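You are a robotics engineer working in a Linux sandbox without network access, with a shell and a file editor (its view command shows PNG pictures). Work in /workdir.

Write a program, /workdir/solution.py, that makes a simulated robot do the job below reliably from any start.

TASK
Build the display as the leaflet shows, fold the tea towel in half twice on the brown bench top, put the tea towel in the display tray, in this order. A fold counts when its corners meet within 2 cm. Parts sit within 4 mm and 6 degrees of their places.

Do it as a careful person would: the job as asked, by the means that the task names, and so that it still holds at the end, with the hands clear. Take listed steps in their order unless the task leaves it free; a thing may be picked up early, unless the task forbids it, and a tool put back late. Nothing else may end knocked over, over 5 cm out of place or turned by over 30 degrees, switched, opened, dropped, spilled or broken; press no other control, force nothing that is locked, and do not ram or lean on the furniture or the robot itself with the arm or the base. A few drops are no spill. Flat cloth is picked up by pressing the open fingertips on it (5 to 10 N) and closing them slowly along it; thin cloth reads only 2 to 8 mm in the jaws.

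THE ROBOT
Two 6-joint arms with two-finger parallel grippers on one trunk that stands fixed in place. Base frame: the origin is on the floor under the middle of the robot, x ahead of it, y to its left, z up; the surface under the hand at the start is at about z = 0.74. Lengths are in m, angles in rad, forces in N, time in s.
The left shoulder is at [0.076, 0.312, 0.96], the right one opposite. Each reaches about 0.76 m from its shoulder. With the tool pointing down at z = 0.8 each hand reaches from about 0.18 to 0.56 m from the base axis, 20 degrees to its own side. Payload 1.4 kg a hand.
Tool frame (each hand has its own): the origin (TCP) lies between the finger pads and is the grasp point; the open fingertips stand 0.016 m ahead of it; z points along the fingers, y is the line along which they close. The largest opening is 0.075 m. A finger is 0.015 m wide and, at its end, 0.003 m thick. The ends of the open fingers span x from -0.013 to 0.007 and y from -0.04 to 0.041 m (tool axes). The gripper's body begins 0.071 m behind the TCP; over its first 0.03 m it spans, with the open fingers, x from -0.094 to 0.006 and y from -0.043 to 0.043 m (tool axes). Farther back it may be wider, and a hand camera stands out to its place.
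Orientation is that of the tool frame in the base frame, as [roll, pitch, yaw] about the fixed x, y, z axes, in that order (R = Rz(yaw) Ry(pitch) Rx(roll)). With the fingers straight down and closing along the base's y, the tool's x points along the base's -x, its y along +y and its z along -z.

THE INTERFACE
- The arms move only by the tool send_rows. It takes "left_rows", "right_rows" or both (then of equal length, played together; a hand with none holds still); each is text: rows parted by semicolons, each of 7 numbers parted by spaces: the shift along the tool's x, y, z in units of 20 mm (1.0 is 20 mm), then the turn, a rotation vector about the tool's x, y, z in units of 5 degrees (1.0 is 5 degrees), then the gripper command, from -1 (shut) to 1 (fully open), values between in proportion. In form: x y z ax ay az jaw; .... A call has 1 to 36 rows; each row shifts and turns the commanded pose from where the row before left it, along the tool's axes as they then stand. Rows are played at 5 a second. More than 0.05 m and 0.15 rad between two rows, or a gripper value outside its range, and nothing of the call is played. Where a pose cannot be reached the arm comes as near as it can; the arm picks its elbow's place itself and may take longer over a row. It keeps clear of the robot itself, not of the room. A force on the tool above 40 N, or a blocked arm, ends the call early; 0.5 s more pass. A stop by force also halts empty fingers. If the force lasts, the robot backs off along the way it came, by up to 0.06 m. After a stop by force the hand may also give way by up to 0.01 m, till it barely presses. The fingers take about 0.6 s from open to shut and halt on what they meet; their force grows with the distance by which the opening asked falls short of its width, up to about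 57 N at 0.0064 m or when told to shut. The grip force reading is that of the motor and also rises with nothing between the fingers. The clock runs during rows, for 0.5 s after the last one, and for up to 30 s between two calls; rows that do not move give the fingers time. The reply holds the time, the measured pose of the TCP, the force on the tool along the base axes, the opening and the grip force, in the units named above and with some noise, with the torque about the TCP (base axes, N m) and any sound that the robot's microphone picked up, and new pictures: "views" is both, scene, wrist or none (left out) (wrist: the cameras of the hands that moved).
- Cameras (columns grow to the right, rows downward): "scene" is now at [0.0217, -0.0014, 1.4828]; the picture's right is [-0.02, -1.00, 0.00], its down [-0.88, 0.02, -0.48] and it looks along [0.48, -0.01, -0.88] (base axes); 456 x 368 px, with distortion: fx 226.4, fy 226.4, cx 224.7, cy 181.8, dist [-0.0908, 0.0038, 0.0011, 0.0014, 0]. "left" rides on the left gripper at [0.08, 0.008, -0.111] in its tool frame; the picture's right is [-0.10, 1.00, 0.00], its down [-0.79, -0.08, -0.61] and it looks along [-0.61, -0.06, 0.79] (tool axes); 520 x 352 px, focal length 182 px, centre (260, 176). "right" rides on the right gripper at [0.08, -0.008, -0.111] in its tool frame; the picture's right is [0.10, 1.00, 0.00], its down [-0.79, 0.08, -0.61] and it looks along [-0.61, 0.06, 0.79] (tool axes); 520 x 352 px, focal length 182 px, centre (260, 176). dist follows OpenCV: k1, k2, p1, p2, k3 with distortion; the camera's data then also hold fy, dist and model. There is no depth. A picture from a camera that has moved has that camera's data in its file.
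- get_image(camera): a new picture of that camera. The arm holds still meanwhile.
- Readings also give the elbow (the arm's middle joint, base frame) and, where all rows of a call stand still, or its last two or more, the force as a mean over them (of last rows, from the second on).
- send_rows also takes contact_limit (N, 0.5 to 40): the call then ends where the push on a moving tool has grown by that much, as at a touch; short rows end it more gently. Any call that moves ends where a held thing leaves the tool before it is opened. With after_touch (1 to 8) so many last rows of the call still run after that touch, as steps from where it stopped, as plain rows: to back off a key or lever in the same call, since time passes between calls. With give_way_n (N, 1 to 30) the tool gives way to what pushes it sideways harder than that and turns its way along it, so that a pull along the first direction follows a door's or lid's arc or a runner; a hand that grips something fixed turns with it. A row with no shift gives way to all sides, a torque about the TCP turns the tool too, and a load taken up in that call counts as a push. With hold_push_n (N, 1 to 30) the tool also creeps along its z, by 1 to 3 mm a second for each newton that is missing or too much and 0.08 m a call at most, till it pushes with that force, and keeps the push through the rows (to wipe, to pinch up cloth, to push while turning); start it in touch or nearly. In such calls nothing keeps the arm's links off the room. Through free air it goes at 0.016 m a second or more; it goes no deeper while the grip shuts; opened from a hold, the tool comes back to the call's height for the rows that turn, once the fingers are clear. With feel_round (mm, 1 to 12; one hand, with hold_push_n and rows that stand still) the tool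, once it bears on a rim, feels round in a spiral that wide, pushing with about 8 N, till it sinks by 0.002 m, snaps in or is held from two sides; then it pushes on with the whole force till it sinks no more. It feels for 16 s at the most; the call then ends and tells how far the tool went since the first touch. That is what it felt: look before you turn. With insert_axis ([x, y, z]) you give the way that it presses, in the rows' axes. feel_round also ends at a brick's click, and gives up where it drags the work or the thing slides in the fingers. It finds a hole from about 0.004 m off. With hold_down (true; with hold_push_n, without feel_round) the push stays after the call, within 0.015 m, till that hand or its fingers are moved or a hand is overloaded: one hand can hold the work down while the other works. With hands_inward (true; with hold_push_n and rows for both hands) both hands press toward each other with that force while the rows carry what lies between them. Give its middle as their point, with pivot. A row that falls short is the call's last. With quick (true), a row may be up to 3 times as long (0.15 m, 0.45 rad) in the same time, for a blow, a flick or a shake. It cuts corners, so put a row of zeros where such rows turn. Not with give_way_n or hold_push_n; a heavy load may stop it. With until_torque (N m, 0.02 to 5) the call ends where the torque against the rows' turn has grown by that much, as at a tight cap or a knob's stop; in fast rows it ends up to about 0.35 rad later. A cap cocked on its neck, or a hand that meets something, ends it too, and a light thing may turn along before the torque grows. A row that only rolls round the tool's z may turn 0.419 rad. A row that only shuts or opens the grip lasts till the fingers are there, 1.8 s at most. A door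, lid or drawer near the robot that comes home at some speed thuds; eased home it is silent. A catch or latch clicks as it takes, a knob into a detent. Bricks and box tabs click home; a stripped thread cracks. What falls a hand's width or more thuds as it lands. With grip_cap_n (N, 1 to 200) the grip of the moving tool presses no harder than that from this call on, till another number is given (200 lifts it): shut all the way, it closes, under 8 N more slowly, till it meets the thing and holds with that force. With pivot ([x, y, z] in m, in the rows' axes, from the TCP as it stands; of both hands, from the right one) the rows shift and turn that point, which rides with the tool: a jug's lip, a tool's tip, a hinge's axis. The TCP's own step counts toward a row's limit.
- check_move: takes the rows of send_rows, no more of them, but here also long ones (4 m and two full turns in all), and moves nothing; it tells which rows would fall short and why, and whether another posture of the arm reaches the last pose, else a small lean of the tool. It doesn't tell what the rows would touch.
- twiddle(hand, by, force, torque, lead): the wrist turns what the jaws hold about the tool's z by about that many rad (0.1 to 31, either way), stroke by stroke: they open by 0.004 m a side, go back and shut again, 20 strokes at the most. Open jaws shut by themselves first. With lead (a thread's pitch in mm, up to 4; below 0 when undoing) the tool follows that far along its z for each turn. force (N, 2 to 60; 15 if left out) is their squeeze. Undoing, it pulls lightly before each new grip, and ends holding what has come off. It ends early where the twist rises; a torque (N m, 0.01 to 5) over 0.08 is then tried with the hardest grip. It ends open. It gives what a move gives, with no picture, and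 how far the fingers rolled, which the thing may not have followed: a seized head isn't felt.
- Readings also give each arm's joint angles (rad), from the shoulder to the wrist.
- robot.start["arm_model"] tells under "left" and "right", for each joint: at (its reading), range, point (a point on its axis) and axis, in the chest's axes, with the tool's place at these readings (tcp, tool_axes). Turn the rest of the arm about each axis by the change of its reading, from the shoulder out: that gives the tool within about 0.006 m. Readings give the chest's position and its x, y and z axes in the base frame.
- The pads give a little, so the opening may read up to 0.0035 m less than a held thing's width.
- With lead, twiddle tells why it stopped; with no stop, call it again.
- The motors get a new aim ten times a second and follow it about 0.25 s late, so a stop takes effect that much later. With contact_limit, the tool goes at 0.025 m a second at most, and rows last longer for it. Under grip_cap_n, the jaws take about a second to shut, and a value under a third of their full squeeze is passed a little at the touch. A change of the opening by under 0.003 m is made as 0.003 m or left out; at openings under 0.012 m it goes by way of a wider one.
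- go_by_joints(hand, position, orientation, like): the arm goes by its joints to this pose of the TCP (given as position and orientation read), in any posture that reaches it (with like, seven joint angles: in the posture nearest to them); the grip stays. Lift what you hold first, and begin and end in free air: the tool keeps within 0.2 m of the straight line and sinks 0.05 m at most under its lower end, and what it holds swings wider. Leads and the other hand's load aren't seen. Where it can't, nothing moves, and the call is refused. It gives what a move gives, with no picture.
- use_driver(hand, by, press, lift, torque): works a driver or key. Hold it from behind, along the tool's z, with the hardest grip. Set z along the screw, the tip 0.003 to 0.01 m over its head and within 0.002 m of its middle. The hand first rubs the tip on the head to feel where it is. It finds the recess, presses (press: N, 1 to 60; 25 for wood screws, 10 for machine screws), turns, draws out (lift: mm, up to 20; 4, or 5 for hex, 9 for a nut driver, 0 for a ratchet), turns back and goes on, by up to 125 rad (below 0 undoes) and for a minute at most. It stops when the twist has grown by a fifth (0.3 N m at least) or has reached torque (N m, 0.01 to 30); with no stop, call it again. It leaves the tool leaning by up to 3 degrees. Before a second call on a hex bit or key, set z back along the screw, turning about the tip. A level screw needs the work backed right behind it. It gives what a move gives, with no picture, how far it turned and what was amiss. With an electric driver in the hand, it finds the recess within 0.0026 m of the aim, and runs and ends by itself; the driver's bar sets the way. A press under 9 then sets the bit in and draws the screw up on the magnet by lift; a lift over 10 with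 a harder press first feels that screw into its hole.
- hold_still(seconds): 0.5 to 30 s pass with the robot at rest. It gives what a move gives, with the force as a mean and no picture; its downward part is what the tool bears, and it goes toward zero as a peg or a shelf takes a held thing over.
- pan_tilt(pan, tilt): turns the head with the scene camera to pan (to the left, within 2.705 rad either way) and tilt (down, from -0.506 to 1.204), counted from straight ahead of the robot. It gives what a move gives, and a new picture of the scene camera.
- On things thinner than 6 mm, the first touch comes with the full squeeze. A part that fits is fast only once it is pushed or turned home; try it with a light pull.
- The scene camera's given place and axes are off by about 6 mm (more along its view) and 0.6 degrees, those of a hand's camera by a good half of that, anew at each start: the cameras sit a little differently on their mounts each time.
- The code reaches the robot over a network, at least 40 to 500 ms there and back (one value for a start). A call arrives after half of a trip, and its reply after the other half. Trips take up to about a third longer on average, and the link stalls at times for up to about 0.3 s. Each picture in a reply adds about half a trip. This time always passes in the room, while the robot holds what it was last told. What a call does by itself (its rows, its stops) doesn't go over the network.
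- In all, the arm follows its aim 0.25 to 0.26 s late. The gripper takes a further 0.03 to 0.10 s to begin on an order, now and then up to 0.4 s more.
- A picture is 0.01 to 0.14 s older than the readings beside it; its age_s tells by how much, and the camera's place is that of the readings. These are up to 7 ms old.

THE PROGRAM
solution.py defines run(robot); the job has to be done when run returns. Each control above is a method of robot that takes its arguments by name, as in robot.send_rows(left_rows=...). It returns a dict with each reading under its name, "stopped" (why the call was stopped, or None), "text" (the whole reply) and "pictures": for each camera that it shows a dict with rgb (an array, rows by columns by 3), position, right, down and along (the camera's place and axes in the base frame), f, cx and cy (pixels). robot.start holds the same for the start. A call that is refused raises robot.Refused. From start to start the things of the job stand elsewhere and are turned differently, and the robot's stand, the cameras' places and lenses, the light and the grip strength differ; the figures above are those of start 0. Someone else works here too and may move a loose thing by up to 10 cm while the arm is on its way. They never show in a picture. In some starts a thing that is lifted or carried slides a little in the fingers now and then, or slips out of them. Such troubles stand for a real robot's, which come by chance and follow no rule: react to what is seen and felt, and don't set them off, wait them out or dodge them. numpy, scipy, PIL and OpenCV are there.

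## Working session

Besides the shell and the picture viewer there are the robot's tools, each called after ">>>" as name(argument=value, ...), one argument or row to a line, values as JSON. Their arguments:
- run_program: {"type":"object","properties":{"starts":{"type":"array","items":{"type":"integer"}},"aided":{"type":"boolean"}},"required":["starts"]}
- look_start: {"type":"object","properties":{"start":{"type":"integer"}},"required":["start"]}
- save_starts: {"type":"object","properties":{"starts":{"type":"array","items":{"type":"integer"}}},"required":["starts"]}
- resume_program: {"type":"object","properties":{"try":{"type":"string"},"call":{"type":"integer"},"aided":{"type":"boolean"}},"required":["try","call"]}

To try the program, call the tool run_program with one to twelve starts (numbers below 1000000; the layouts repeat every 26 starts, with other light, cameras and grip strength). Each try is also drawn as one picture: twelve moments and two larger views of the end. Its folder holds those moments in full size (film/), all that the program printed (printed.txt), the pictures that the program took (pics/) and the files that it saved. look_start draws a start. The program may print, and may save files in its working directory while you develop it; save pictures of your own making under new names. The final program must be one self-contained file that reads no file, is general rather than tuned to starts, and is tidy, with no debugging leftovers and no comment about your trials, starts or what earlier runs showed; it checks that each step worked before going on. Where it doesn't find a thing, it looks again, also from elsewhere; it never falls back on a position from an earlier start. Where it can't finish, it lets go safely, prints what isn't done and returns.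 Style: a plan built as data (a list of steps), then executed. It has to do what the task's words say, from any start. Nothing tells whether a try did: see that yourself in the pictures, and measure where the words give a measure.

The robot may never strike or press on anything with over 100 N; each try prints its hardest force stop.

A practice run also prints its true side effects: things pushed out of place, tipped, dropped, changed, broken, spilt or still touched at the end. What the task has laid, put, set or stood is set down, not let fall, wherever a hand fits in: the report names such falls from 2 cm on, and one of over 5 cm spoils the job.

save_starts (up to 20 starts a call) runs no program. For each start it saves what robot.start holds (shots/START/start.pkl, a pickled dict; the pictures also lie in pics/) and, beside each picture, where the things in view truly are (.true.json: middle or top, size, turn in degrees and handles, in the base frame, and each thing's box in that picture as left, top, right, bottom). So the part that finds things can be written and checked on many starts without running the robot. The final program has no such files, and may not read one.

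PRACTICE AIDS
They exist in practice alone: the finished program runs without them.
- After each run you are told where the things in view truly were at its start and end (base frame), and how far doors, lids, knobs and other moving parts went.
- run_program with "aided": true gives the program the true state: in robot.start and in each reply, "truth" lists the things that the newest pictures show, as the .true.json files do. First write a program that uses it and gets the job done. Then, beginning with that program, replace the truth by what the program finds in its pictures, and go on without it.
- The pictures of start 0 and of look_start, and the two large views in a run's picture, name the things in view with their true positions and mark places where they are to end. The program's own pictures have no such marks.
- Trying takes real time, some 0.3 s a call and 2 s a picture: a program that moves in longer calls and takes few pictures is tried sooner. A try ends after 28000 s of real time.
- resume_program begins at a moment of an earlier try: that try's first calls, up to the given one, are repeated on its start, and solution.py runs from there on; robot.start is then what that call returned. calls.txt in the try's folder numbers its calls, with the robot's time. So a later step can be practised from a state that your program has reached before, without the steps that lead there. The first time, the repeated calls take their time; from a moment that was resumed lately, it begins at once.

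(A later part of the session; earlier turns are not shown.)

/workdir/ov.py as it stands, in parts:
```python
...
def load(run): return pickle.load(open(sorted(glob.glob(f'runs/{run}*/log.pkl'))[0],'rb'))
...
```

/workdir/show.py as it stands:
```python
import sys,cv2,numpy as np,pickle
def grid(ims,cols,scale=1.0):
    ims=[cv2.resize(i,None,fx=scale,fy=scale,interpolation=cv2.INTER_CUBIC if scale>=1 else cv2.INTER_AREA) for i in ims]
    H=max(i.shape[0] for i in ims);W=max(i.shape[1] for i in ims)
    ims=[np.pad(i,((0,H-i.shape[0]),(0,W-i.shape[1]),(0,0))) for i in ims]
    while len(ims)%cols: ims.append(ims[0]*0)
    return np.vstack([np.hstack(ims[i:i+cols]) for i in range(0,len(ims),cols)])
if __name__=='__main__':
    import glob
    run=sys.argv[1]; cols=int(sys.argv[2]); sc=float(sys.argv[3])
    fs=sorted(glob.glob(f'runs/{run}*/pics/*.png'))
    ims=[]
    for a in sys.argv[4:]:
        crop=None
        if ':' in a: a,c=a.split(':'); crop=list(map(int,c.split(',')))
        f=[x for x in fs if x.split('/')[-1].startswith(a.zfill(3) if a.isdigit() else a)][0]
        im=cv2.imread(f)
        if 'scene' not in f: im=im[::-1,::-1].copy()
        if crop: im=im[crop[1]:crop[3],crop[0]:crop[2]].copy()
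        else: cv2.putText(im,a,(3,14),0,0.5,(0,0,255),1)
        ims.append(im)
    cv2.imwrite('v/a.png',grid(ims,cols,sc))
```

```bash
cd /workdir && cat src/d_view.py src/f_shapes.py src/c_solid.py exp/e6.py ov.py
```

```text
# Colours against the bench's own, as means and widths of blueness, pinkness and log brightness.
COLOURS = {
    "bench": ((0.02, 0.0, 0.03), (0.09, 0.04, 0.22)),
    "pine": ((-0.04, -0.17, 0.42), (0.10, 0.06, 0.22)),
    "khaki": ((0.27, -0.10, 0.35), (0.08, 0.04, 0.25)),
    "cream": ((0.50, -0.03, 0.65), (0.11, 0.05, 0.28)),
    "green": ((0.60, -0.16, -0.28), (0.12, 0.06, 0.35)),
    "dark wood": ((-0.13, 0.0, -0.67), (0.13, 0.07, 0.2)),
    "pink": ((0.05, 0.85, -0.15), (0.2, 0.3, 0.35)),
    "blue": ((0.95, 0.10, 0.35), (0.22, 0.08, 0.3)),
    "grey": ((0.52, 0.02, -0.6), (0.12, 0.05, 0.35)),
}


def sample(image, uv):
    """Bilinear samples of an image at an array of pixels."""
    flat = np.asarray(uv, np.float32).reshape(-1, 2)
    grid = np.r_[flat, np.zeros((512 - len(flat) % 512, 2), np.float32)].reshape(-1, 512, 2)
    out = cv2.remap(image, grid, None, cv2.INTER_LINEAR, borderMode=cv2.BORDER_REPLICATE)
    return out.reshape((-1,) + image.shape[2:])[:len(flat)].reshape(uv.shape[:-1] + image.shape[2:])


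def stated_pose(picture):
    axes = np.array([picture["right"], picture["down"], picture["along"]], float).T
    return pose(picture["position"], Rotation.from_matrix(axes).as_matrix())


class View:
    """A picture with the lens that took it and the frame of its camera."""

    def __init__(self, picture, camera):
        self.rgb = np.asarray(picture["rgb"], np.float32)
        self.height, self.width = self.rgb.shape[:2]
        self.camera = camera
        self.f = np.array([picture["f"], picture.get("fy", picture["f"])], float)
        self.centre = np.array([picture["cx"], picture["cy"]], float) - 0.5
        self.dist = np.asarray(picture.get("dist", np.zeros(5)), float)
        self.slopes, self.tints, self.shades = {}, {}, None

    @property
    def T(self):
        return self.camera.T

    def pixels(self, P):
        """Pixels of points given in the camera's frame."""
        xy = np.where(P[..., 2:] > 0.01, P[..., :2] / np.maximum(P[..., 2:], 0.01), 9.0)
        if self.dist.any():
            k1, k2, p1, p2, k3 = self.dist
            x, y = xy[..., 0], xy[..., 1]
            r2 = np.minimum(x * x + y * y, 3.0)
            k = 1 + r2 * (k1 + r2 * (k2 + r2 * k3))
            xy = np.stack([x * k + 2 * p1 * x * y + p2 * (r2 + 2 * x * x),
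                           y * k + p1 * (r2 + 2 * y * y) + 2 * p2 * x * y], -1)
        return xy * self.f + self.centre

    def project(self, P):
        return self.pixels(apply(inv(self.T), P))

    def on_level(self, uv, z):
        """Where the rays through these pixels meet a level plane."""
        K = np.array([[self.f[0], 0, self.centre[0]], [0, self.f[1], self.centre[1]], [0, 0, 1]])
        xy = cv2.undistortPoints(np.asarray(uv, float).reshape(-1, 1, 2), K, self.dist).reshape(-1, 2)
        T = self.T
        d = np.c_[xy, np.ones(len(xy))] @ T[:3, :3].T
        return T[:3, 3] + d * ((z - T[2, 3]) / np.minimum(d[:, 2], -1e-3))[:, None]

    def shows(self, uv, border=3):
        return ((uv > border) & (uv < np.array([self.width, self.height]) - 1 - border)).all(-1)

    def across(self, P, tangents):
        """Pixels of edge points in the camera's frame, and the edges' normals in the picture."""
        uv = self.pixels(P)
        t = self.pixels(P + tangents * 1e-3) - uv
        t /= np.linalg.norm(t, axis=-1, keepdims=True) + 1e-9
        return uv, np.stack([-t[..., 1], t[..., 0]], -1)

    def contrast(self, uv, normals, blur):
        """How fast the colour changes along and across the normals, per pixel."""
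        if blur not in self.slopes:
            smooth = cv2.GaussianBlur(self.rgb, (0, 0), blur)
            self.slopes[blur] = [cv2.Sobel(smooth, cv2.CV_32F, dx, 1 - dx, ksize=1) / 2 for dx in (1, 0)]
        gx, gy = (sample(g, uv) for g in self.slopes[blur])
        nx, ny = normals[..., :1], normals[..., 1:]
        return np.linalg.norm(gx * nx + gy * ny, axis=-1), np.linalg.norm(gx * ny - gy * nx, axis=-1)

    def tones(self):
        """Blueness, pinkness and log brightness of each pixel against the bench's."""
        if self.shades is None:
            r, g, b = np.moveaxis(np.log(cv2.GaussianBlur(self.rgb, (0, 0), 0.7) + 4), -1, 0)
            tones = np.dstack([b - r, r + b - 2 * g, g])
            uv = self.project(lattice((0.2, 0.9), (-0.7, 0.7), (BENCH_Z, BENCH_Z), (70, 140, 1)))
            seen = sample(tones, uv[self.shows(uv)])
            wood = np.array([-0.73, -0.01, 4.55], np.float32)
            for width in (0.09, 0.06):
                brown = (np.abs(seen - wood) < (0.22, width, 0.7)).all(1)
                if brown.sum() > 40:
                    wood = np.median(seen[brown], 0)
            self.shades = tones - wood
        return self.shades

    def tint(self, colour):
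        """For each pixel, how likely it has this colour rather than another."""
        if not self.tints:
            odds = {name: (1 + (((self.tones() - np.float32(mean)) / np.float32(width)) ** 2).sum(-1) / 8) ** -5.5
                    for name, (mean, width) in COLOURS.items()}
            total = sum(odds.values()) + 0.004
            self.tints = {name: value / total for name, value in odds.items()}
        return self.tints[colour]


def stroke(a, b, radius=0.0, spacing=0.005):
    """Edge points along a line, as rows of place, tangent and the radius of a rod around it."""
    length = np.linalg.norm(np.subtract(b, a))
    count = max(2, round((length - 0.004) / spacing))
    t = np.linspace(0.002 / length, 1 - 0.002 / length, 2 * count + 1)[1::2, None]
    return np.c_[a + np.subtract(b, a) * t, np.tile([*unit(np.subtract(b, a)), radius], (count, 1))]


def circle(T, size, radius=0.0, count=16):
    a = np.arange(count) * 2 * np.pi / count
    out = np.c_[np.cos(a), np.sin(a), 0 * a]
    return np.c_[apply(T, out * size), np.cross(UP, out) @ T[:3, :3].T, np.full(count, radius)]


def loop(x, y0, y1, z, spacing=0.005):
    corners = [(-x, y0, z), (x, y0, z), (x, y1, z), (-x, y1, z)]
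    return np.vstack([stroke(corners[k - 1], corners[k], 0, spacing) for k in range(4)])


def creases(solid, spacing=0.005):
    return np.vstack([stroke(a, b, 0, spacing) for a, b in solid.edges])


def dowel_edges(z0, z1):
    return np.vstack([stroke((0, 0, z0), (0, 0, z1), s * DOWEL, 0.004) for s in (-1, 1)])


def lattice(x, y, z, counts):
    axes = [np.linspace(low, high, n) for (low, high), n in zip((x, y, z), counts)]
    return np.stack(np.meshgrid(*axes), -1).reshape(-1, 3)


class Shape:
    """A kind of thing in its own frame (origin under its middle): bodies, edges, colour, ways to rest, dark pits."""

    def __init__(self, solids, edges, colour, core, rests=(), pits=np.zeros((0, 3))):
        self.solids, self.edges, self.colour, self.core, self.pits = solids, np.vstack(edges), colour, core, pits
        self.corners = np.vstack([s.corners for s in solids])
        self.middle = (self.corners.min(0) + self.corners.max(0)) / 2
        self.rests = [pose([0, 0, -(self.corners @ R[2]).min()], R) for R in (np.eye(3), *rests)]

    def outline(self, eye):
        """The edge points that the shape itself does not hide from an eye, and their tangents."""
        P, tangents = self.edges[:, :3], self.edges[:, 3:6]
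        aside = np.cross(tangents, P - eye)
        P = P + aside * self.edges[:, 6:] / (np.linalg.norm(aside, axis=1, keepdims=True) + 1e-9)
        seen = ~np.any([s.hides(eye, P, -0.0009) for s in self.solids], 0)
        return P[seen], tangents[seen]


BENCH_Z = 0.74
DOWEL = 0.006
RAIL_Y, RAIL_Z, HOLE_X = 0.150, 0.028, 0.060
RING = pose([0, 0, 0.057], rx(np.pi / 2))
FLAT = (rx(np.pi / 2), rx(-np.pi / 2))
LABEL_BODY, SIGN_BODY, BLOCK_BODY = box(0.07, 0.012, 0, 0.046), box(0.17, 0.02, 0, 0.05), box(0.17, 0.05, 0, 0.022)

LABEL = Shape([LABEL_BODY], [creases(LABEL_BODY, 0.004)], "cream",
              lattice((-0.03, 0.03), (-0.003, 0.003), (0.004, 0.042), (5, 2, 3)), FLAT)
SIGN = Shape([SIGN_BODY], [creases(SIGN_BODY), circle(pose([0, 0, 0.05]), 0.0064)], "green",
             lattice((-0.08, 0.08), (-0.006, 0.006), (0.004, 0.046), (8, 2, 2)), FLAT)
BLOCK = Shape([BLOCK_BODY], [creases(BLOCK_BODY)], "khaki",
              lattice((-0.08, 0.08), (-0.02, 0.02), (0.004, 0.018), (8, 2, 2)))
POST = Shape([rod((0, 0, 0), (0, 0, 0.11), DOWEL, 12)],
             [dowel_edges(0, 0.11)] + [circle(pose([0, 0, z]), 0.0053, 0, 12) for z in (0, 0.11)], "dark wood",
             lattice((0, 0), (0, 0), (0.005, 0.105), (1, 1, 14)), FLAT[:1])
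HOOP = Shape([rod((0, -0.004, 0.057), (0, 0.004, 0.057), 0.03, 16), rod((0, 0, 0), (0, 0, 0.028), DOWEL, 12)],
             [circle(RING, 0.027, s * 0.004, 36) for s in (-1, 1)] + [dowel_edges(0, 0.028), circle(pose(), 0.0053, 0, 12)],
             "pink", circle(RING, 0.015, 0, 12)[:, :3], FLAT)
TRAY = Shape([box(0.235, 0.324, 0, 0.005)] + [
    slabs((x0, x1, y0, y1, 0), (x0, x1, y0, y1, RAIL_Z)) for x0, x1, y0, y1 in (
        (-0.1175, 0.1175, 0.132, 0.162), (-0.1175, 0.1175, -0.162, -0.156),
        (-0.1175, -0.1115, -0.162, 0.162), (0.1115, 0.1175, -0.162, 0.162))],
    [loop(0.1175, -0.162, 0.162, z, 0.012) for z in (0, RAIL_Z)]
    + [loop(0.1115, -0.156, 0.132, z, 0.016) for z in (0.005, RAIL_Z)]
    + [loop(0.036, RAIL_Y - 0.0066, RAIL_Y + 0.0066, RAIL_Z, 0.004)]
    + [circle(pose([s * HOLE_X, RAIL_Y, RAIL_Z]), 0.0063) for s in (-1, 1)], "pine",
    lattice((-0.1, 0.1), (-0.145, 0.125), (0.015, 0.015), (5, 6, 1)),
    pits=np.array([(x, RAIL_Y, RAIL_Z) for x in (-HOLE_X, -0.025, 0, 0.025, HOLE_X)]))
LEAFLET = Shape([slabs((-0.21, 0.21, -0.097, 0.097, 0), (-0.21, 0.21, -0.004, 0.004, 0.265))],
                [loop(0.21, -0.097, 0.097, 0, 0.01)]
                + [stroke((x, y, 0), (x, y / 2, 0.135), 0, 0.01) for x in (-0.21, 0.21) for y in (-0.097, 0.097)],
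                "cream", lattice((-0.2, 0.2), (-0.08, 0.08), (0.03, 0.03), (10, 3, 1)))
BENCH = [(slabs((0.1, 1.1, -1.0, 1.0, BENCH_Z - 0.1), (0.1, 1.1, -1.0, 1.0, BENCH_Z - 0.004)), pose())]
BEAM = [(slabs((-0.12, 0.158, -0.42, 0.42, 0.815), (-0.12, 0.158, -0.42, 0.42, 0.892)), pose()),
        (rod((-0.03, 0, 0.89), (-0.03, 0, 1.45), 0.05), pose())]


class Solid:
    """A convex body, given by its corners."""

    def __init__(self, corners):
        self.corners = np.asarray(corners, float)
        hull = ConvexHull(self.corners)
        self.planes = np.unique(hull.equations.round(6) + 0.0, axis=0)
        self.edges = [self.corners[np.delete(face, k)] for i, face in enumerate(hull.simplices)
                      for k, j in enumerate(hull.neighbors[i])
                      if j > i and hull.equations[i, :3] @ hull.equations[j, :3] < 0.999]
        self.skin = np.vstack([np.linspace(a, b, 2 + min(30, int(np.linalg.norm(b - a) / 0.008))) for a, b in self.edges])
        self.middle = (self.corners.min(0) + self.corners.max(0)) / 2
        self.radius = np.linalg.norm(self.corners - self.middle, axis=1).max()

    def distance(self, P):
        return (P @ self.planes[:, :3].T + self.planes[:, 3]).max(-1)

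    def hides(self, eye, P, grow):
        """Which points lie in or behind this body, grown a little, as seen from the eye."""
        start = self.planes[:, :3] @ eye + self.planes[:, 3] - grow
        slope = (P - eye) @ self.planes[:, :3].T
        cut = -start / np.where(np.abs(slope) < 1e-12, 1e-12, slope)
        enter = np.where(slope < 0, cut, 0).max(1)
        leave = np.where(slope >= 0, cut, 1).min(1)
        return np.maximum(enter, 0) < np.minimum(leave, 1)


def slabs(*layers):
    """The hull of rectangles, each given as (x0, x1, y0, y1, z)."""
    return Solid([[x, y, z] for x0, x1, y0, y1, z in layers for x in (x0, x1) for y in (y0, y1)])


def box(x, y, z0, z1):
    return slabs((-x / 2, x / 2, -y / 2, y / 2, z0), (-x / 2, x / 2, -y / 2, y / 2, z1))


def frame_along(a, b):
    """A pose at a whose z axis points to b."""
    z = unit(np.subtract(b, a))
    x = unit(np.cross([0, 1, 0] if abs(z[1]) < 0.9 else [1, 0, 0], z))
    return pose(a, np.column_stack([x, np.cross(z, x), z]))


def rod(a, b, radius, sides=8):
    angles = (np.arange(sides) + 0.5) * 2 * np.pi / sides
    ring = radius * np.c_[np.cos(angles), np.sin(angles), 0 * angles]
    return Solid(apply(frame_along(a, b), np.r_[ring, ring + UP * np.linalg.norm(np.subtract(b, a))]))


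def placed(solids, T):
    return [(solid, T) for solid in solids]


def clearance(first, second, enough=0.03):
    """The least distance between two lists of placed solids, counted up to `enough`."""
    if not first or not second:
        return enough
    A, B = ([(apply(T, s.middle), s.radius) for s, T in group] for group in (first, second))
    apart = np.linalg.norm(np.array([c for c, _ in A])[:, None] - np.array([c for c, _ in B]), axis=2)
    apart -= np.array([r for _, r in A])[:, None] + np.array([r for _, r in B])
    least = enough
    for i, j in zip(*np.nonzero(apart < enough)):
        (a, Ta), (b, Tb) = first[i], second[j]
        D = inv(Tb) @ Ta
        if b.distance(apply(D, a.middle)) - a.radius < least:
            least = min(least, b.distance(apply(D, a.skin)).min(), a.distance(apply(inv(D), b.skin)).min())
    return least


FINGER = [slabs((-0.005, 0.005, 0, 0.003, 0.016), (-0.052, 0.005, 0, 0.014, -0.034), (-0.052, 0.005, 0, 0.022, -0.066)),
          slabs((-0.052, -0.040, 0, 0.014, -0.034), (-0.094, -0.040, 0, 0.024, -0.052), (-0.094, 0.005, 0, 0.024, -0.069))]
FINGERS = {1: FINGER, -1: [Solid(s.corners * [1, -1, 1]) for s in FINGER]}
PALM = [slabs((-0.092, 0.002, -0.042, 0.042, -0.061), (-0.088, -0.004, -0.042, 0.042, -0.088)),
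        slabs((-0.095, -0.060, -0.016, 0.016, -0.090), (-0.095, -0.060, -0.016, 0.016, -0.112)),
        rod([-0.044, 0, -0.088], [-0.044, 0, -0.200], 0.032, 10)]
LENS = {side: [rod([0.075, -0.008 * s, -0.105], [0.093, -0.008 * s, -0.128], 0.017, 6),
               rod([-0.02, 0, -0.125], [0.085, -0.008 * s, -0.118], 0.005, 4)] for side, s in SIDE.items()}
UPPER_ARM = rod([0, 0, -0.03], [0, 0, UPPER + 0.03], 0.05, 6)
FOREARM = rod([0, 0, -0.03], [0, 0, FORE + 0.03], 0.045, 6)
WRIST_MOTOR = slabs((-WRIST - 0.03, 0.032, -0.036, 0.036, 0.028), (-0.035, 0.032, -0.032, 0.032, 0.098))


def fingers(T, width):
    return [(s, T @ pose([0, sign * width / 2, 0])) for sign in FINGERS for s in FINGERS[sign]]


def hand_solids(side, T, width):
    return fingers(T, width) + placed(PALM + LENS[side], T)


def link_solids(side, q):
    shoulder, elbow, joint, centre, _ = links(side, q)
    wrist = pose(centre, rz(SIDE[side] * q[0]) @ ry(q[1] + q[2] + q[3] - np.pi / 2))
    return [(WRIST_MOTOR, wrist), (FOREARM, frame_along(elbow, joint)), (UPPER_ARM, frame_along(shoulder, elbow))]
def run(robot):
    g=G(robot); print(os.getcwd())
    import re
    k=int(re.findall(r'start(\d+)',os.getcwd())[0])//26 if 'start' in os.getcwd() else 0
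    W,hd,dx,dy,F=[(0.07,0,0.02,0.04,8),(0.07,np.pi/2,0.025,0.02,8),(0.07,np.pi/4,0.03,0.03,8),(0.05,np.pi/2,0.03,0.02,8)][k%4]
    try:
        C=g.towel('0')
        P={'right':C[0]+[dx,dy,0],'left':C[3]+[dx,-dy,0]}
        Q={'right':C[1]+[-dx,dy,0],'left':C[2]+[-dx,-dy,0]}
        H={h:-hd*SIDE[h] for h in P}
        if hd>1.5: H={h:hd*SIDE[h] for h in P}
        for h in P:
            P[h][2]=0.757;Q[h][2]=0.772
            g.jump(h,pose(P[h]+[0,0,0.06],tool_axes(H[h],0)))
        g.set_jaws({h:W for h in P})
        g.press({h:pose(P[h],tool_axes(H[h])) for h in P},F)
        g.snap('right','down')
        g.set_jaws({h:0 for h in P},rows=12)
        for h in P: print(h,g.arm[h].tool[:3,3],g.arm[h].force,g.arm[h].width); g.snap(h,'shut')
        g.towel('shut')
        def arc(h,u): return pose(P[h]+(Q[h]-P[h])*(1-np.cos(np.pi*u))/2+UP*0.12*np.sin(np.pi*u)+[0,SIDE[h]*0.006*min(1,u*10),0],ry(-0.4*u)@tool_axes(H[h]))
        g.follow({h:[arc(h,u) for u in np.linspace(0.02,0.5,15)] for h in P})
        g.towel('top');g.snap('left');g.snap('right');print(g.stopped,[g.arm[h].width for h in P])
        g.follow({h:[arc(h,u) for u in np.linspace(0.5,1,15)] for h in P})
        g.towel('end');g.snap('left');g.snap('right');print(g.stopped,[g.arm[h].width for h in P])
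        g.set_jaws({h:0.05 for h in P},rows=5)
        g.follow({h:line(g.arm[h].tool,shifted(g.arm[h].tool,UP*0.1),0.015) for h in P})
        g.snap('left');g.snap('right')
        g.park(); g.towel('done')
    finally: g.dump()
"""ov.py RUN cols scale n[:x0,y0,x1,y1]...  (n = call number, or a-b range); no n: list notes. RAW=1: no overlay"""
from lib import *
import os
SH={'leaflet':LEAFLET,'tray':TRAY,'post block':BLOCK,'sign':SIGN,'label':LABEL,'hoop':HOOP,'first post':POST,'second post':POST}
class Cam: pass
def load(run): return pickle.load(open(sorted(glob.glob(f'runs/{run}*/log.pkl'))[0],'rb'))
def view_of(e):
    c=Cam();c.T=e['T'];return View(dict(rgb=e['rgb'],f=e['f'][0],fy=e['f'][1],cx=e['centre'][0]+.5,cy=e['centre'][1]+.5,dist=e['dist']),c)
def draw(e,scale,crop=None):
    v=view_of(e);im=cv2.resize(e['rgb'][:,:,::-1],None,fx=scale,fy=scale,interpolation=cv2.INTER_CUBIC)
    if not os.environ.get('RAW'):
        for name,T in e['things'].items():
            P,_=SH[name].outline(apply(inv(T),v.T[:3,3]));uv=v.project(apply(T,P))
            for p in np.rint((uv[v.shows(uv)]+.5)*scale-.5).astype(int): cv2.circle(im,tuple(map(int,p)),int(scale>1.9),(0,255,0),-1)
        for pts in (e.get('extra') or []):
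            uv=v.project(np.atleast_2d(pts))
            for p in np.rint((uv[v.shows(uv)]+.5)*scale-.5).astype(int): cv2.circle(im,tuple(map(int,p)),1,(0,0,255),-1)
    if e['cam']!='scene': im=im[::-1,::-1]
    if crop: x0,y0,x1,y1=[int(c*scale) for c in crop];im=im[y0:y1,x0:x1]
    im=im.copy();cv2.putText(im,'%d %s'%(e['n'],e['cam']),(3,12),0,0.45,(0,0,255),1);return im
if __name__=='__main__':
    if len(sys.argv)<=3:
        lo,hi=map(int,sys.argv[2].split('-')) if len(sys.argv)>2 else (0,9999)
        for e in load(sys.argv[1]):
            if lo<=e['n']<=hi: print(e['n'],e['cam'][0],'; '.join(e['notes']))
        sys.exit()
    ims=[]
    for run in sys.argv[1].split(','):
        L=load(run)
        for a in sys.argv[4:]:
            a,*c=a.split(':');crop=list(map(int,c[0].split(','))) if c else None
            if a.startswith('L'): sel=L[-int(a[1:]):][:1]
            else: lo,hi=(list(map(int,a.split('-')))*2)[:2];sel=[e for e in L if lo<=e['n']<=hi]
            ims+=[draw(e,float(sys.argv[3]),crop) for e in sel]
    cv2.imwrite('v/a.png',grid(ims,int(sys.argv[2]),1))
```

```bash
cd /workdir && ls runs | tr '\n' ' '; ls runs/010_start39; cat runs/010_start39/printed.txt | head -60; python3 - <<'E'
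import json
for s in (0,3):
    t=json.load(open(f'shots/{s}/pics/000_scene.true.json'))
    for x in (t if isinstance(t,list) else t.get('things',t)):
        if 'towel' in x['name'] or 'tray' in x['name']: print(x)
E
```

```text
002_start1 004_start3 005_start3 006_start3 006_start8 007_start12 007_start3 007_start9 008_start3 009_start0 010_start13 010_start39 010_start65 011_start3 012_start28 012_start32 012_start33 012_start35 012_start37 012_start41 012_start47 012_start49 013_start0 014_start0 015_start0 016_start0 017_start0 018_start0 019_start0 020_start0 021_start0 021_start12 021_start3 021_start9 022_start0 022_start12 022_start3 022_start9 023_start0 023_start3 023_start9 024_start0 024_start12 024_start3 024_start9 025_start9 026_start0 026_start12 026_start3 026_start9 027_start12 028_start12 calls.txt
film
film.png
log.pkl
pics
printed.txt
solution.py
/workdir/runs/010_start39
0 [[229, -223, 741], [546, -227, 745], [554, 235, 741], [237, 238, 741]] 0.745 1.0
right [ 0.245 -0.204  0.756] [-0.6  0.5  3.8] 0.0394
left [0.257 0.222 0.756] [ 0.3 -0.8  3.8] 0.039
shut [[221, -223, 741], [534, -223, 745], [537, 239, 741], [235, 235, 744]] 0.758 1.0
top [[375, -218, 869], [531, -217, 745], [514, 244, 741], [392, 220, 873]] 0.891 0.55
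None [0.0022, 0.0024]
end [[511, -221, 765], [531, -217, 745], [513, 243, 741], [528, 219, 766]] 0.784 0.45
None [0.0022, 0.0022]
done [[504, -227, 748], [532, -217, 741], [512, 243, 741], [519, 226, 749]] 0.768 0.45
{'name': 'display tray', 'centre': [0.516, -0.34, 0.754], 'size': [0.235, 0.324, 0.028], 'yaw': -53.0, 'tilt': 0, 'foot_top_z': [0.74, 0.768], 'box': [265, 120, 356, 207]}
{'name': 'tea towel', 'centre': [0.445, 0.11, 0.741], 'corners': [[0.279, -0.123, 0.741], [0.596, -0.127, 0.745], [0.604, 0.335, 0.741], [0.287, 0.338, 0.741]], 'top_z': 0.745, 'own_corners': [[0.279, -0.123, 0.741], [0.596, -0.127, 0.745], [0.604, 0.335, 0.741], [0.287, 0.338, 0.741]], 'lies_open': 1.0, 'box': [122, 143, 254, 220]}
{'name': 'display tray', 'top': [0.506, -0.348, 0.745], 'size': [0.223, 0.288], 'yaw': -53.0}
{'name': 'display tray', 'centre': [0.502, -0.433, 0.754], 'size': [0.235, 0.324, 0.028], 'yaw': 29.0, 'tilt': 0, 'foot_top_z': [0.74, 0.768], 'box': [307, 120, 428, 214]}
{'name': 'tea towel', 'centre': [0.375, 0.009, 0.741], 'corners': [[0.515, -0.234, 0.745], [0.544, 0.226, 0.741], [0.227, 0.244, 0.741], [0.199, -0.216, 0.741]], 'top_z': 0.745, 'own_corners': [[0.199, -0.216, 0.741], [0.515, -0.234, 0.745], [0.544, 0.226, 0.741], [0.227, 0.244, 0.741]], 'lies_open': 1.0, 'box': [151, 144, 310, 252]}
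{'name': 'display tray', 'top': [0.508, -0.443, 0.745], 'size': [0.223, 0.288], 'yaw': 29.0}
```

View /workdir/start0/pics/000_scene.png

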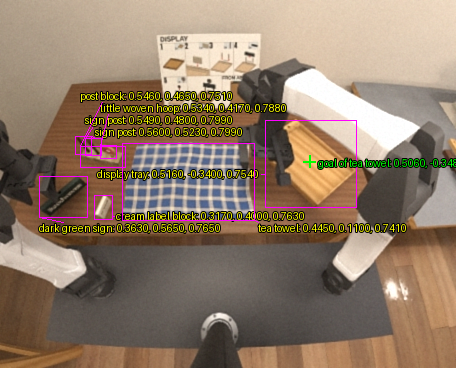

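```bash
cd /workdir && ls runs/010_start39/pics runs/010_start39/film | tr '\n' ' '; cat runs/010_start39/calls.txt | cut -c1-110 | tail -32; cat lib.py; for r in runs/026*; do tail -1 $r/printed.txt; done
```

```text
runs/010_start39/film: 00_0s.png 01_0s.png 02_8s.png 03_8s.png 04_12s.png 05_16s.png 06_20s.png 07_28s.png 08_33s.png 09_33s.png 10_33s.png 11_33s.png  runs/010_start39/pics: 000_left.json 000_left.png 000_right.json 000_right.png 000_scene.json 000_scene.png 001_scene.json 001_scene.png 008_right.json 008_right.png 010_right.json 010_right.png 011_left.json 011_left.png 012_scene.json 012_scene.png 014_scene.json 014_scene.png 015_left.json 015_left.png 016_right.json 016_right.png 018_scene.json 018_scene.png 019_left.json 019_left.png 020_right.json 020_right.png 024_left.json 024_left.png 025_right.json 025_right.png 029_scene.json 029_scene.png 1 0.1 s get_image
2 1.4 s go_by_joints
3 2.9 s go_by_joints
4 4.5 s send_rows
5 7.7 s send_rows
6 8.8 s send_rows
7 8.9 s get_image
8 11.7 s send_rows
9 11.7 s get_image
10 11.8 s get_image
11 11.9 s get_image
12 16.1 s send_rows
13 16.1 s get_image
14 16.2 s get_image
15 16.3 s get_image
16 20.2 s send_rows
17 20.2 s get_image
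18 20.3 s get_image
19 20.4 s get_image
20 27.6 s send_rows
21 29.8 s send_rows
22 29.9 s get_image
23 30.0 s get_image
24 31.5 s go_by_joints
25 33.0 s go_by_joints
26 33.1 s get_image
import glob,pickle,json,sys
for _f in sorted(glob.glob('/workdir/src/*.py')): exec(compile(open(_f).read(),_f,'exec'))
from show import grid
np.set_printoptions(precision=3,suppress=True,linewidth=180)
def wire(v,solids,scale=2,flip=True,col=(0,255,0)):
    im=cv2.resize(v.rgb[:,:,::-1].astype(np.uint8),None,fx=scale,fy=scale,interpolation=cv2.INTER_CUBIC)
    for s,T in solids:
        P=apply(inv(v.T)@T,s.skin);P=P[P[:,2]>0.01]
        if len(P)<3: continue
        uv=np.clip((v.pixels(P)+0.5)*scale-0.5,-5000,5000)
        cv2.polylines(im,[cv2.convexHull(np.rint(uv).astype(np.int32))],True,col,1)
    return im[::-1,::-1].copy() if flip else im
def load_state(run,n):
    names={k:v for k,v in globals().items() if isinstance(v,(type,Shape))};names['spy']=None
    class U(pickle.Unpickler):
        def persistent_load(s,k): return names[k]
    return U(open(glob.glob(f'/workdir/runs/{run}*/state_{n}.pkl')[0],'rb')).load()
def who(job,side,q,ignore=()):
    arm=job.arm[side];o=job.arm[OTHER[side]];mine=arm.solids(q,arm.width);held=[s for t in job.held(side) for s in placed(t.shape.solids,arm.tool_at(q)@t.local)]
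    groups={t.name:t.solids for t in job.world.things if t not in job.held(side) and t not in ignore};groups.update(bench=BENCH,beam=BEAM,other=o.solids(o.q,o.width))
    out={k:round(clearance(mine[:-1]+held,g),4) for k,g in groups.items()};out['self']=round(clearance(mine[:-3]+held,mine[-1:]),4)
    return {k:float(v) for k,v in out.items() if v<0.03}
calls 420 sim 861s real 1201s
calls 446 sim 973s real 1181s
calls 395 sim 759s real 877s
calls 599 sim 1328s real 1768s
```

```bash
cd /workdir && python3 - <<'E'
import cv2,numpy as np
ims=[]
for n in ('010_right','016_right','020_right','025_right'):
    im=cv2.imread(f'runs/010_start39/pics/{n}.png')[::-1,::-1]
    ims.append(cv2.resize(im[40:300,80:440],None,fx=2.2,fy=2.2,interpolation=cv2.INTER_CUBIC))
cv2.imwrite('v/a.png',np.vstack([np.hstack(ims[:2]),np.hstack(ims[2:])]))
E
```

```text
(no output)
```

View /workdir/v/a.png

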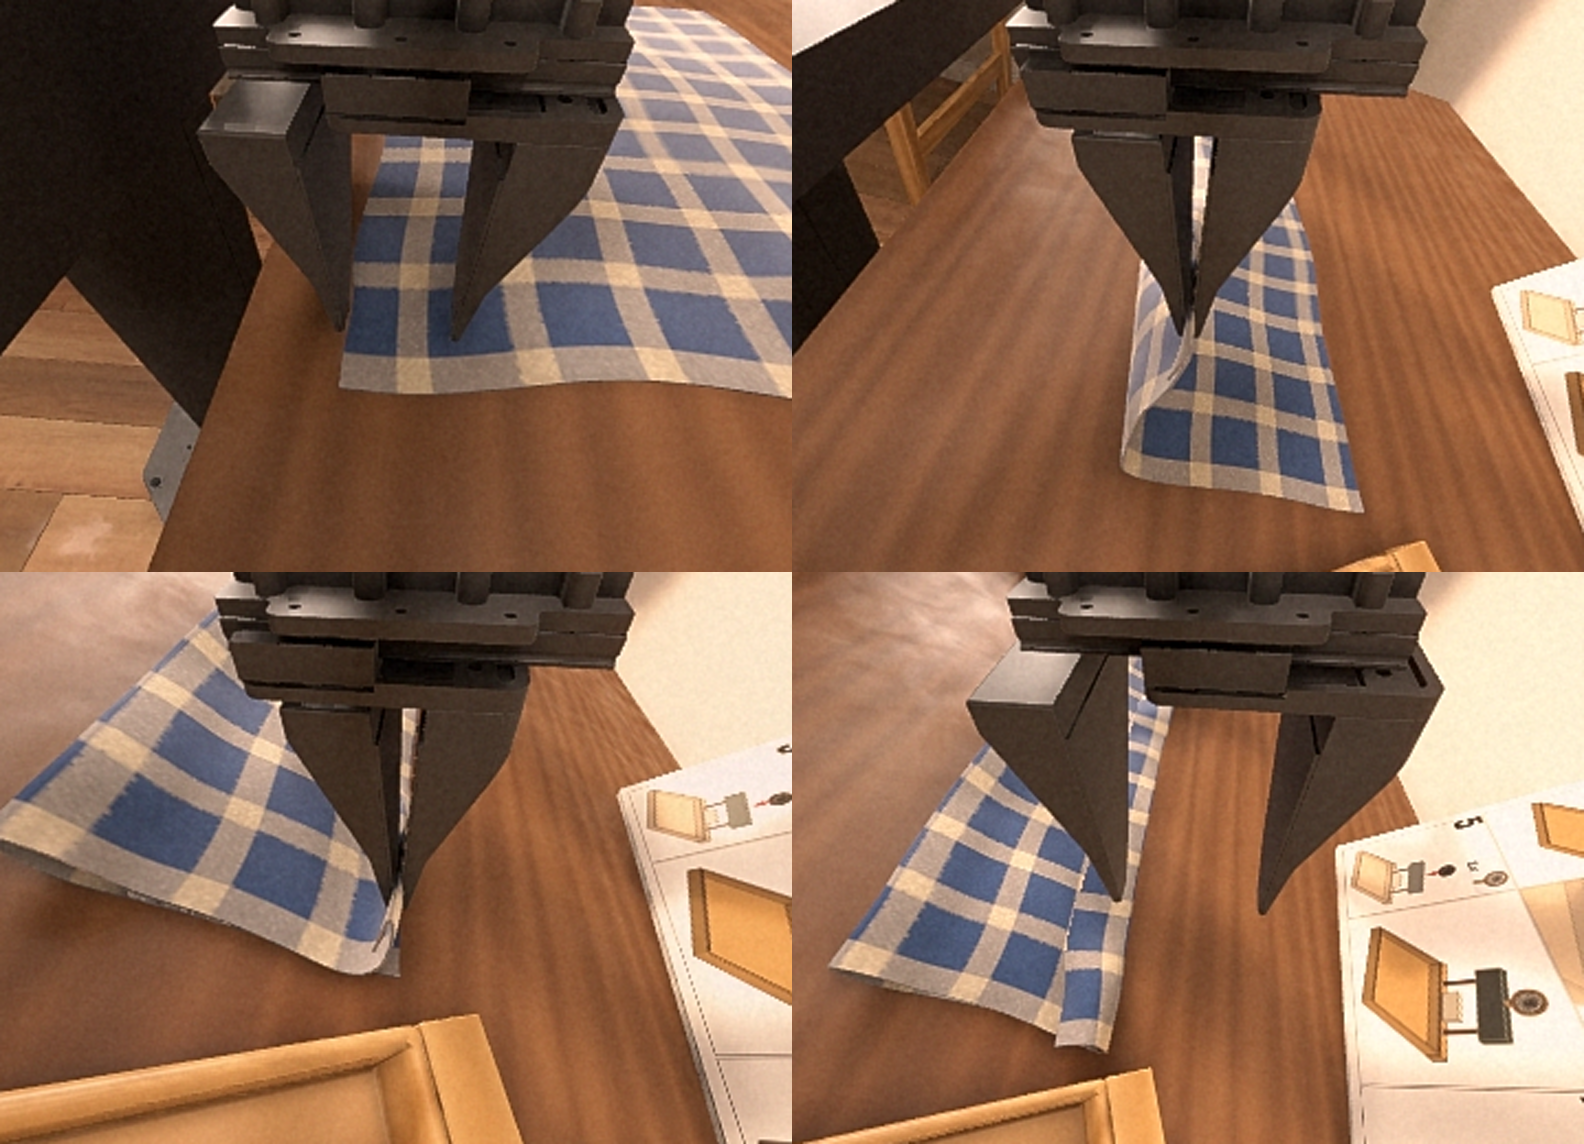

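```bash
cd /workdir && grep -n "def set_jaws" -A8 runs/010_start39/solution.py; grep -n "def press" -A14 runs/010_start39/solution.py; cat runs/010_start13/printed.txt runs/010_start65/printed.txt | cut -c1-150; cat src/e_belief.py | sed -n 1,125p; cat dry.py
```

```text
264:    def set_jaws(self, widths, rows=1, rest=3, **options):
265-        jaws = {s: np.linspace(self.arm[s].jaw, jaw_for(w), rows + 1)[1:] for s, w in widths.items()}
266-        return self.play({s: [self.arm[s].aim] * (rows + rest) for s in widths}, jaws, **options)
267-
268-import pickle,os
269-np.set_printoptions(precision=3, suppress=True, linewidth=170)
270-class G(Body):
271-    log=[]
272-    def snap(s,c,tag=''):
282:    def press(g,P,force):
283-        g.follow({h:line(g.arm[h].tool,shifted(P[h],-UP*0.008),0.006) for h in P})
284-        z={h:g.arm[h].tool[2,3] for h in P}
285-        g.play({h:[g.arm[h].aim+g.arm[h].joints(shifted(P[h],UP*(z[h]-P[h][2,3]-force/550)))-g.arm[h].joints(shifted(P[h],-UP*0.008))]*3 for h in P})
286-def run(robot):
287-    g=G(robot); print(os.getcwd())
288-    import re
289-    k=int(re.findall(r'start(\d+)',os.getcwd())[0])//26 if 'start' in os.getcwd() else 0
290-    W,hd,dx,dy,F=[(0.07,0,0.02,0.04,8),(0.07,np.pi/2,0.025,0.02,8),(0.07,np.pi/4,0.03,0.03,8),(0.05,np.pi/2,0.03,0.02,8)][k%4]
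291-    try:
292-        C=g.towel('0')
293-        P={'right':C[0]+[dx,dy,0],'left':C[3]+[dx,-dy,0]}
294-        Q={'right':C[1]+[-dx,dy,0],'left':C[2]+[-dx,-dy,0]}
295-        H={h:-hd*SIDE[h] for h in P}
296-        if hd>1.5: H={h:hd*SIDE[h] for h in P}
/workdir/runs/010_start13
0 [[229, -223, 741], [546, -227, 745], [554, 235, 741], [237, 238, 741]] 0.745 1.0
right [ 0.247 -0.184  0.758] [0.6 0.5 2.3] 0.0
left [0.254 0.199 0.758] [-0.8  2.   7.4] 0.0022
shut [[232, -190, 741], [535, -216, 745], [549, 245, 741], [239, 213, 741]] 0.759 0.99
top [[209, -104, 741], [505, -208, 745], [548, 246, 741], [382, 187, 861]] 0.903 0.74
None [0.0, 0.0022]
end [[235, -49, 741], [499, -204, 745], [548, 246, 741], [530, 185, 749]] 0.797 0.6
None [0.0, 0.0022]
done [[234, -49, 741], [499, -204, 745], [548, 246, 741], [531, 201, 745]] 0.781 0.6
/workdir/runs/010_start65
0 [[229, -223, 741], [546, -227, 745], [554, 235, 741], [237, 238, 741]] 0.745 1.0
right [ 0.248 -0.195  0.756] [-2.6 -5.2 29.3] 0.0
left [0.256 0.208 0.757] [-0.5  4.1 25.3] 0.0043
shut [[251, -197, 740], [535, -205, 745], [531, 253, 741], [254, 214, 740]] 0.754 0.97
top [[216, -137, 741], [522, -203, 745], [555, 258, 741], [395, 204, 861]] 0.888 0.76
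None [0.0, 0.0022]
end [[237, -79, 741], [514, -194, 745], [570, 264, 741], [530, 203, 755]] 0.786 0.62
None [0.0, 0.0022]
done [[237, -79, 741], [514, -194, 745], [570, 264, 741], [523, 214, 743]] 0.77 0.62


def step(d):
    """The pose of a small shift and turn."""
    return pose(d[:3], rot(d[3:]))


def twist_map(T):
    """Turns a small shift and turn in a frame's own axes into a twist in the base frame."""
    R = T[:3, :3]
    return np.block([[R, np.cross(T[:3, 3], R.T).T], [np.zeros((3, 3)), R]])


def spread(mm, degrees):
    """A covariance from standard deviations along and about the three axes."""
    return np.diag(np.r_[np.ones(3) * mm / 1000, np.ones(3) * np.radians(degrees)] ** 2)


class Frame:
    """A pose that hangs on a parent frame and is known up to six small errors."""

    def __init__(self, belief, parent, local, doubt):
        self.belief, self.parent, self.local = belief, parent, local
        self.slot = belief.enrol(self)
        belief.forget(self, doubt)

    @property
    def T(self):
        return self.parent.T @ self.local if self.parent else self.local

    def twist(self):
        J = self.parent.twist() if self.parent else np.zeros((6, len(self.belief.cov)))
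        J[:, self.slot] += twist_map(self.T)
        return J

    def nudge(self, d):
        self.local = self.local @ step(d)

    def reset(self, parent, T, doubt):
        self.parent, self.local = parent, inv(parent.T) @ T if parent else T
        self.belief.forget(self, doubt)


class Joints(Frame):
    """The tool's frame as the joints give it; its six errors are their offsets."""

    def __init__(self, belief, side, q):
        self.side, self.q = side, q
        base = Frame(belief, None, pose(), spread(15, 0.05))
        super().__init__(belief, base, np.zeros(6), np.diag(np.radians([0.25, 1, 1.7, 3, 1.2, 2.5]) ** 2))
        belief.assume(np.linalg.solve(twist_map(self.T), self.twist())[:3], 0.003)

    @property
    def T(self):
        return self.parent.T @ fk(self.side, self.q + self.local)

    def twist(self):
        J, back = self.parent.twist(), inv(self.T)
        for k in range(6):
            D = self.parent.T @ fk(self.side, self.q + self.local + np.eye(6)[k] * 1e-6) @ back
            J[:, self.slot.start + k] = np.r_[D[:3, 3], D[2, 1], D[0, 2], D[1, 0]] / 1e-6
        return J

    def nudge(self, d):
        self.local = self.local + d


def edge_errors(view, C, points, uv, normals):
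    """How far model points miss their measured edges, and how that changes with the model's pose."""
    P = apply(C, points)
    here = view.pixels(P)
    slide = np.stack([((view.pixels(P + C[:3, k] * 1e-5) - here) * normals).sum(1) / 1e-5 for k in range(3)], 1)
    return ((uv - here) * normals).sum(1), np.c_[slide, np.cross(points, slide)]


class Belief:
    """One Gaussian over the errors of all frames: arms, cameras and things."""

    def __init__(self):
        self.frames, self.cov = [], np.zeros((0, 0))

    def enrol(self, frame):
        self.frames.append(frame)
        self.cov = np.pad(self.cov, (0, 6))
        return slice(len(self.cov) - 6, len(self.cov))

    def forget(self, frame, doubt, keep=0.0):
        """Keeps only a share of what is known about a frame's own error, and adds doubt."""
        self.cov[frame.slot] *= keep
        self.cov[:, frame.slot] *= keep
        self.cov[frame.slot, frame.slot] += doubt

    def assume(self, A, sigma):
        """Takes it that the errors, weighed by the rows of A, cancel to within sigma."""
        PA = self.cov @ A.T
        self.cov = self.cov - PA @ np.linalg.solve(A @ PA + np.eye(len(A)) * sigma ** 2, PA.T)

    def lever(self, frame, other):
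        """How the errors move a frame against another one, in its own axes."""
        return np.linalg.solve(twist_map(frame.T), frame.twist() - other.twist())

    def between(self, frame, other):
        A = self.lever(frame, other)
        return A @ self.cov @ A.T

    def fuse(self, view, frame, match, limit=np.inf):
        """Takes measured edges in, unless they surprise by more than the limit."""
        before = [f.local for f in self.frames]
        prior, x = np.linalg.inv(self.cov), np.zeros(len(self.cov))
        for _ in range(4):
            r, G = edge_errors(view, inv(view.T) @ frame.T, match.points, match.uv, match.normals)
            A, W = self.lever(frame, view.camera), match.weights[:, None]
            H = prior + A.T @ (G.T @ (G * W)) @ A
            dx = np.linalg.solve(H, A.T @ ((G * W).T @ r) - prior @ x)
            x += dx
            for f in self.frames:
                f.nudge(dx[f.slot])
        self.surprise = x @ prior @ x
        if not self.surprise < limit:
            for f, local in zip(self.frames, before):
                f.local = local
            return False
        cov = np.linalg.inv(H)
        self.cov = (cov + cov.T) / 2
        return True
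"""dry.py SEED layouts... : kinematic dry run of the plan (perception replaced by truth plus noise)"""
from lib import *
from t18 import truth_world
import traceback
DEAD_BAND[:]=0;BACKLASH[:]=0
class Fake:
    Refused=Exception
    def __init__(s,job): s.job=job;s.n=0;s.rows=0;s.grip={h:0 for h in SIDE}
def play(rig,aims,jaws=None,**o):
    rows=rig.rows_for(aims,jaws or {});F.n+=1;F.rows+=len(next(iter(rows.values())))
    for h,r in rows.items():
        a=rig.arm[h];a.aim=a.joints.q=np.clip(r[-1][:6],Q_LOW,Q_HIGH);a.jaw=r[-1][6];a.width=max((a.jaw+1)/2*OPENING,F.grip[h])
        over=np.abs(a.aim-r[-1][:6]).max()
        if over>0.02: F.notes.append('limit %s %.2f'%(h,over))
    return True
Rig.play=play;Arm.learn=lambda a:None
World.picture=lambda w,c:c;World.turn_head=lambda w,*a:'scene';World.orient_tray=lambda *a:None
World.see=lambda w,v,t:True
def wrapm(cls,name,before=None,after=None):
    f=getattr(cls,name)
    def g(*a,**k):
        if before: before(*a)
        r=f(*a,**k)
        if after: after(*a)
        return r
    setattr(cls,name,g)
def noisy(job,side,thing,grasp):
    a=job.arm[side];pads=pose(UP*PAD);d=np.clip(F.rng.normal(0,1,6),-2,2)*np.r_[.002,.0003,.002,.01,.04,.01]
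    thing.local=pads@step(d)@inv(pads)@thing.local
wrapm(Job,'grip',lambda j,h,t,g:F.grip.__setitem__(h,g.width),noisy)
wrapm(Job,'drag_tray',lambda j,*a:F.grip.__setitem__('right',0.006))
wrapm(Job,'let_go',lambda j,h,*a:F.grip.__setitem__(h,0))
Entry.holds=lambda *a:True
def slide(job,part,e):
    job.rig.move('right',e.over(0)@inv(part.local));ok=F.rng.random()<0.8
    if ok: job.rig.move('right',e.seat@inv(part.local))
    w=job.world;w.tray.local=w.tray.local@step(F.rng.normal(0,1,6)*np.r_[.002,.002,0,0,0,.01]);return ok
Job.slide_in=slide
for nm in 'pick set_down hand_over insert drag_tray'.split():
    wrapm(Job,nm,lambda j,*a,nm=nm:F.notes.append(nm[0]+''.join(x[0].upper() for x in a if isinstance(x,str))+('' if j.care==1 else '(%.1f)'%j.care)))
def dry(n,seed,first=4,last=99):
    global F
    w,job=truth_world(n);F=Fake(job);F.rng=np.random.default_rng([seed,n]);F.notes=[];t0=time.time()
    for h,a in w.arm.items():
        T=a.tool;a.joints.local=np.radians(F.rng.normal(0,1,6)*[.25,1,1.7,3,1.2,2.5]);a.joints.q=a.aim=a.solve(T);a.width=OPENING;a.jaw=1
        a.joints.parent.local=pose(F.rng.normal(0,.006,3))
    try:
        for name,f,*a in make_plan(job)[first:last+1]: F.notes.append('|');f(*a)
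    except Exception as e: F.notes.append('FAIL '+repr(e)+' < '.join(f.name for f in traceback.extract_tb(e.__traceback__)[::-1][:5]))
    print(n,' '.join(F.notes),'%.0fs'%(time.time()-t0),flush=True);return job
if __name__=='__main__':
    for n in map(int,sys.argv[2:]): dry(n,int(sys.argv[1]))
```

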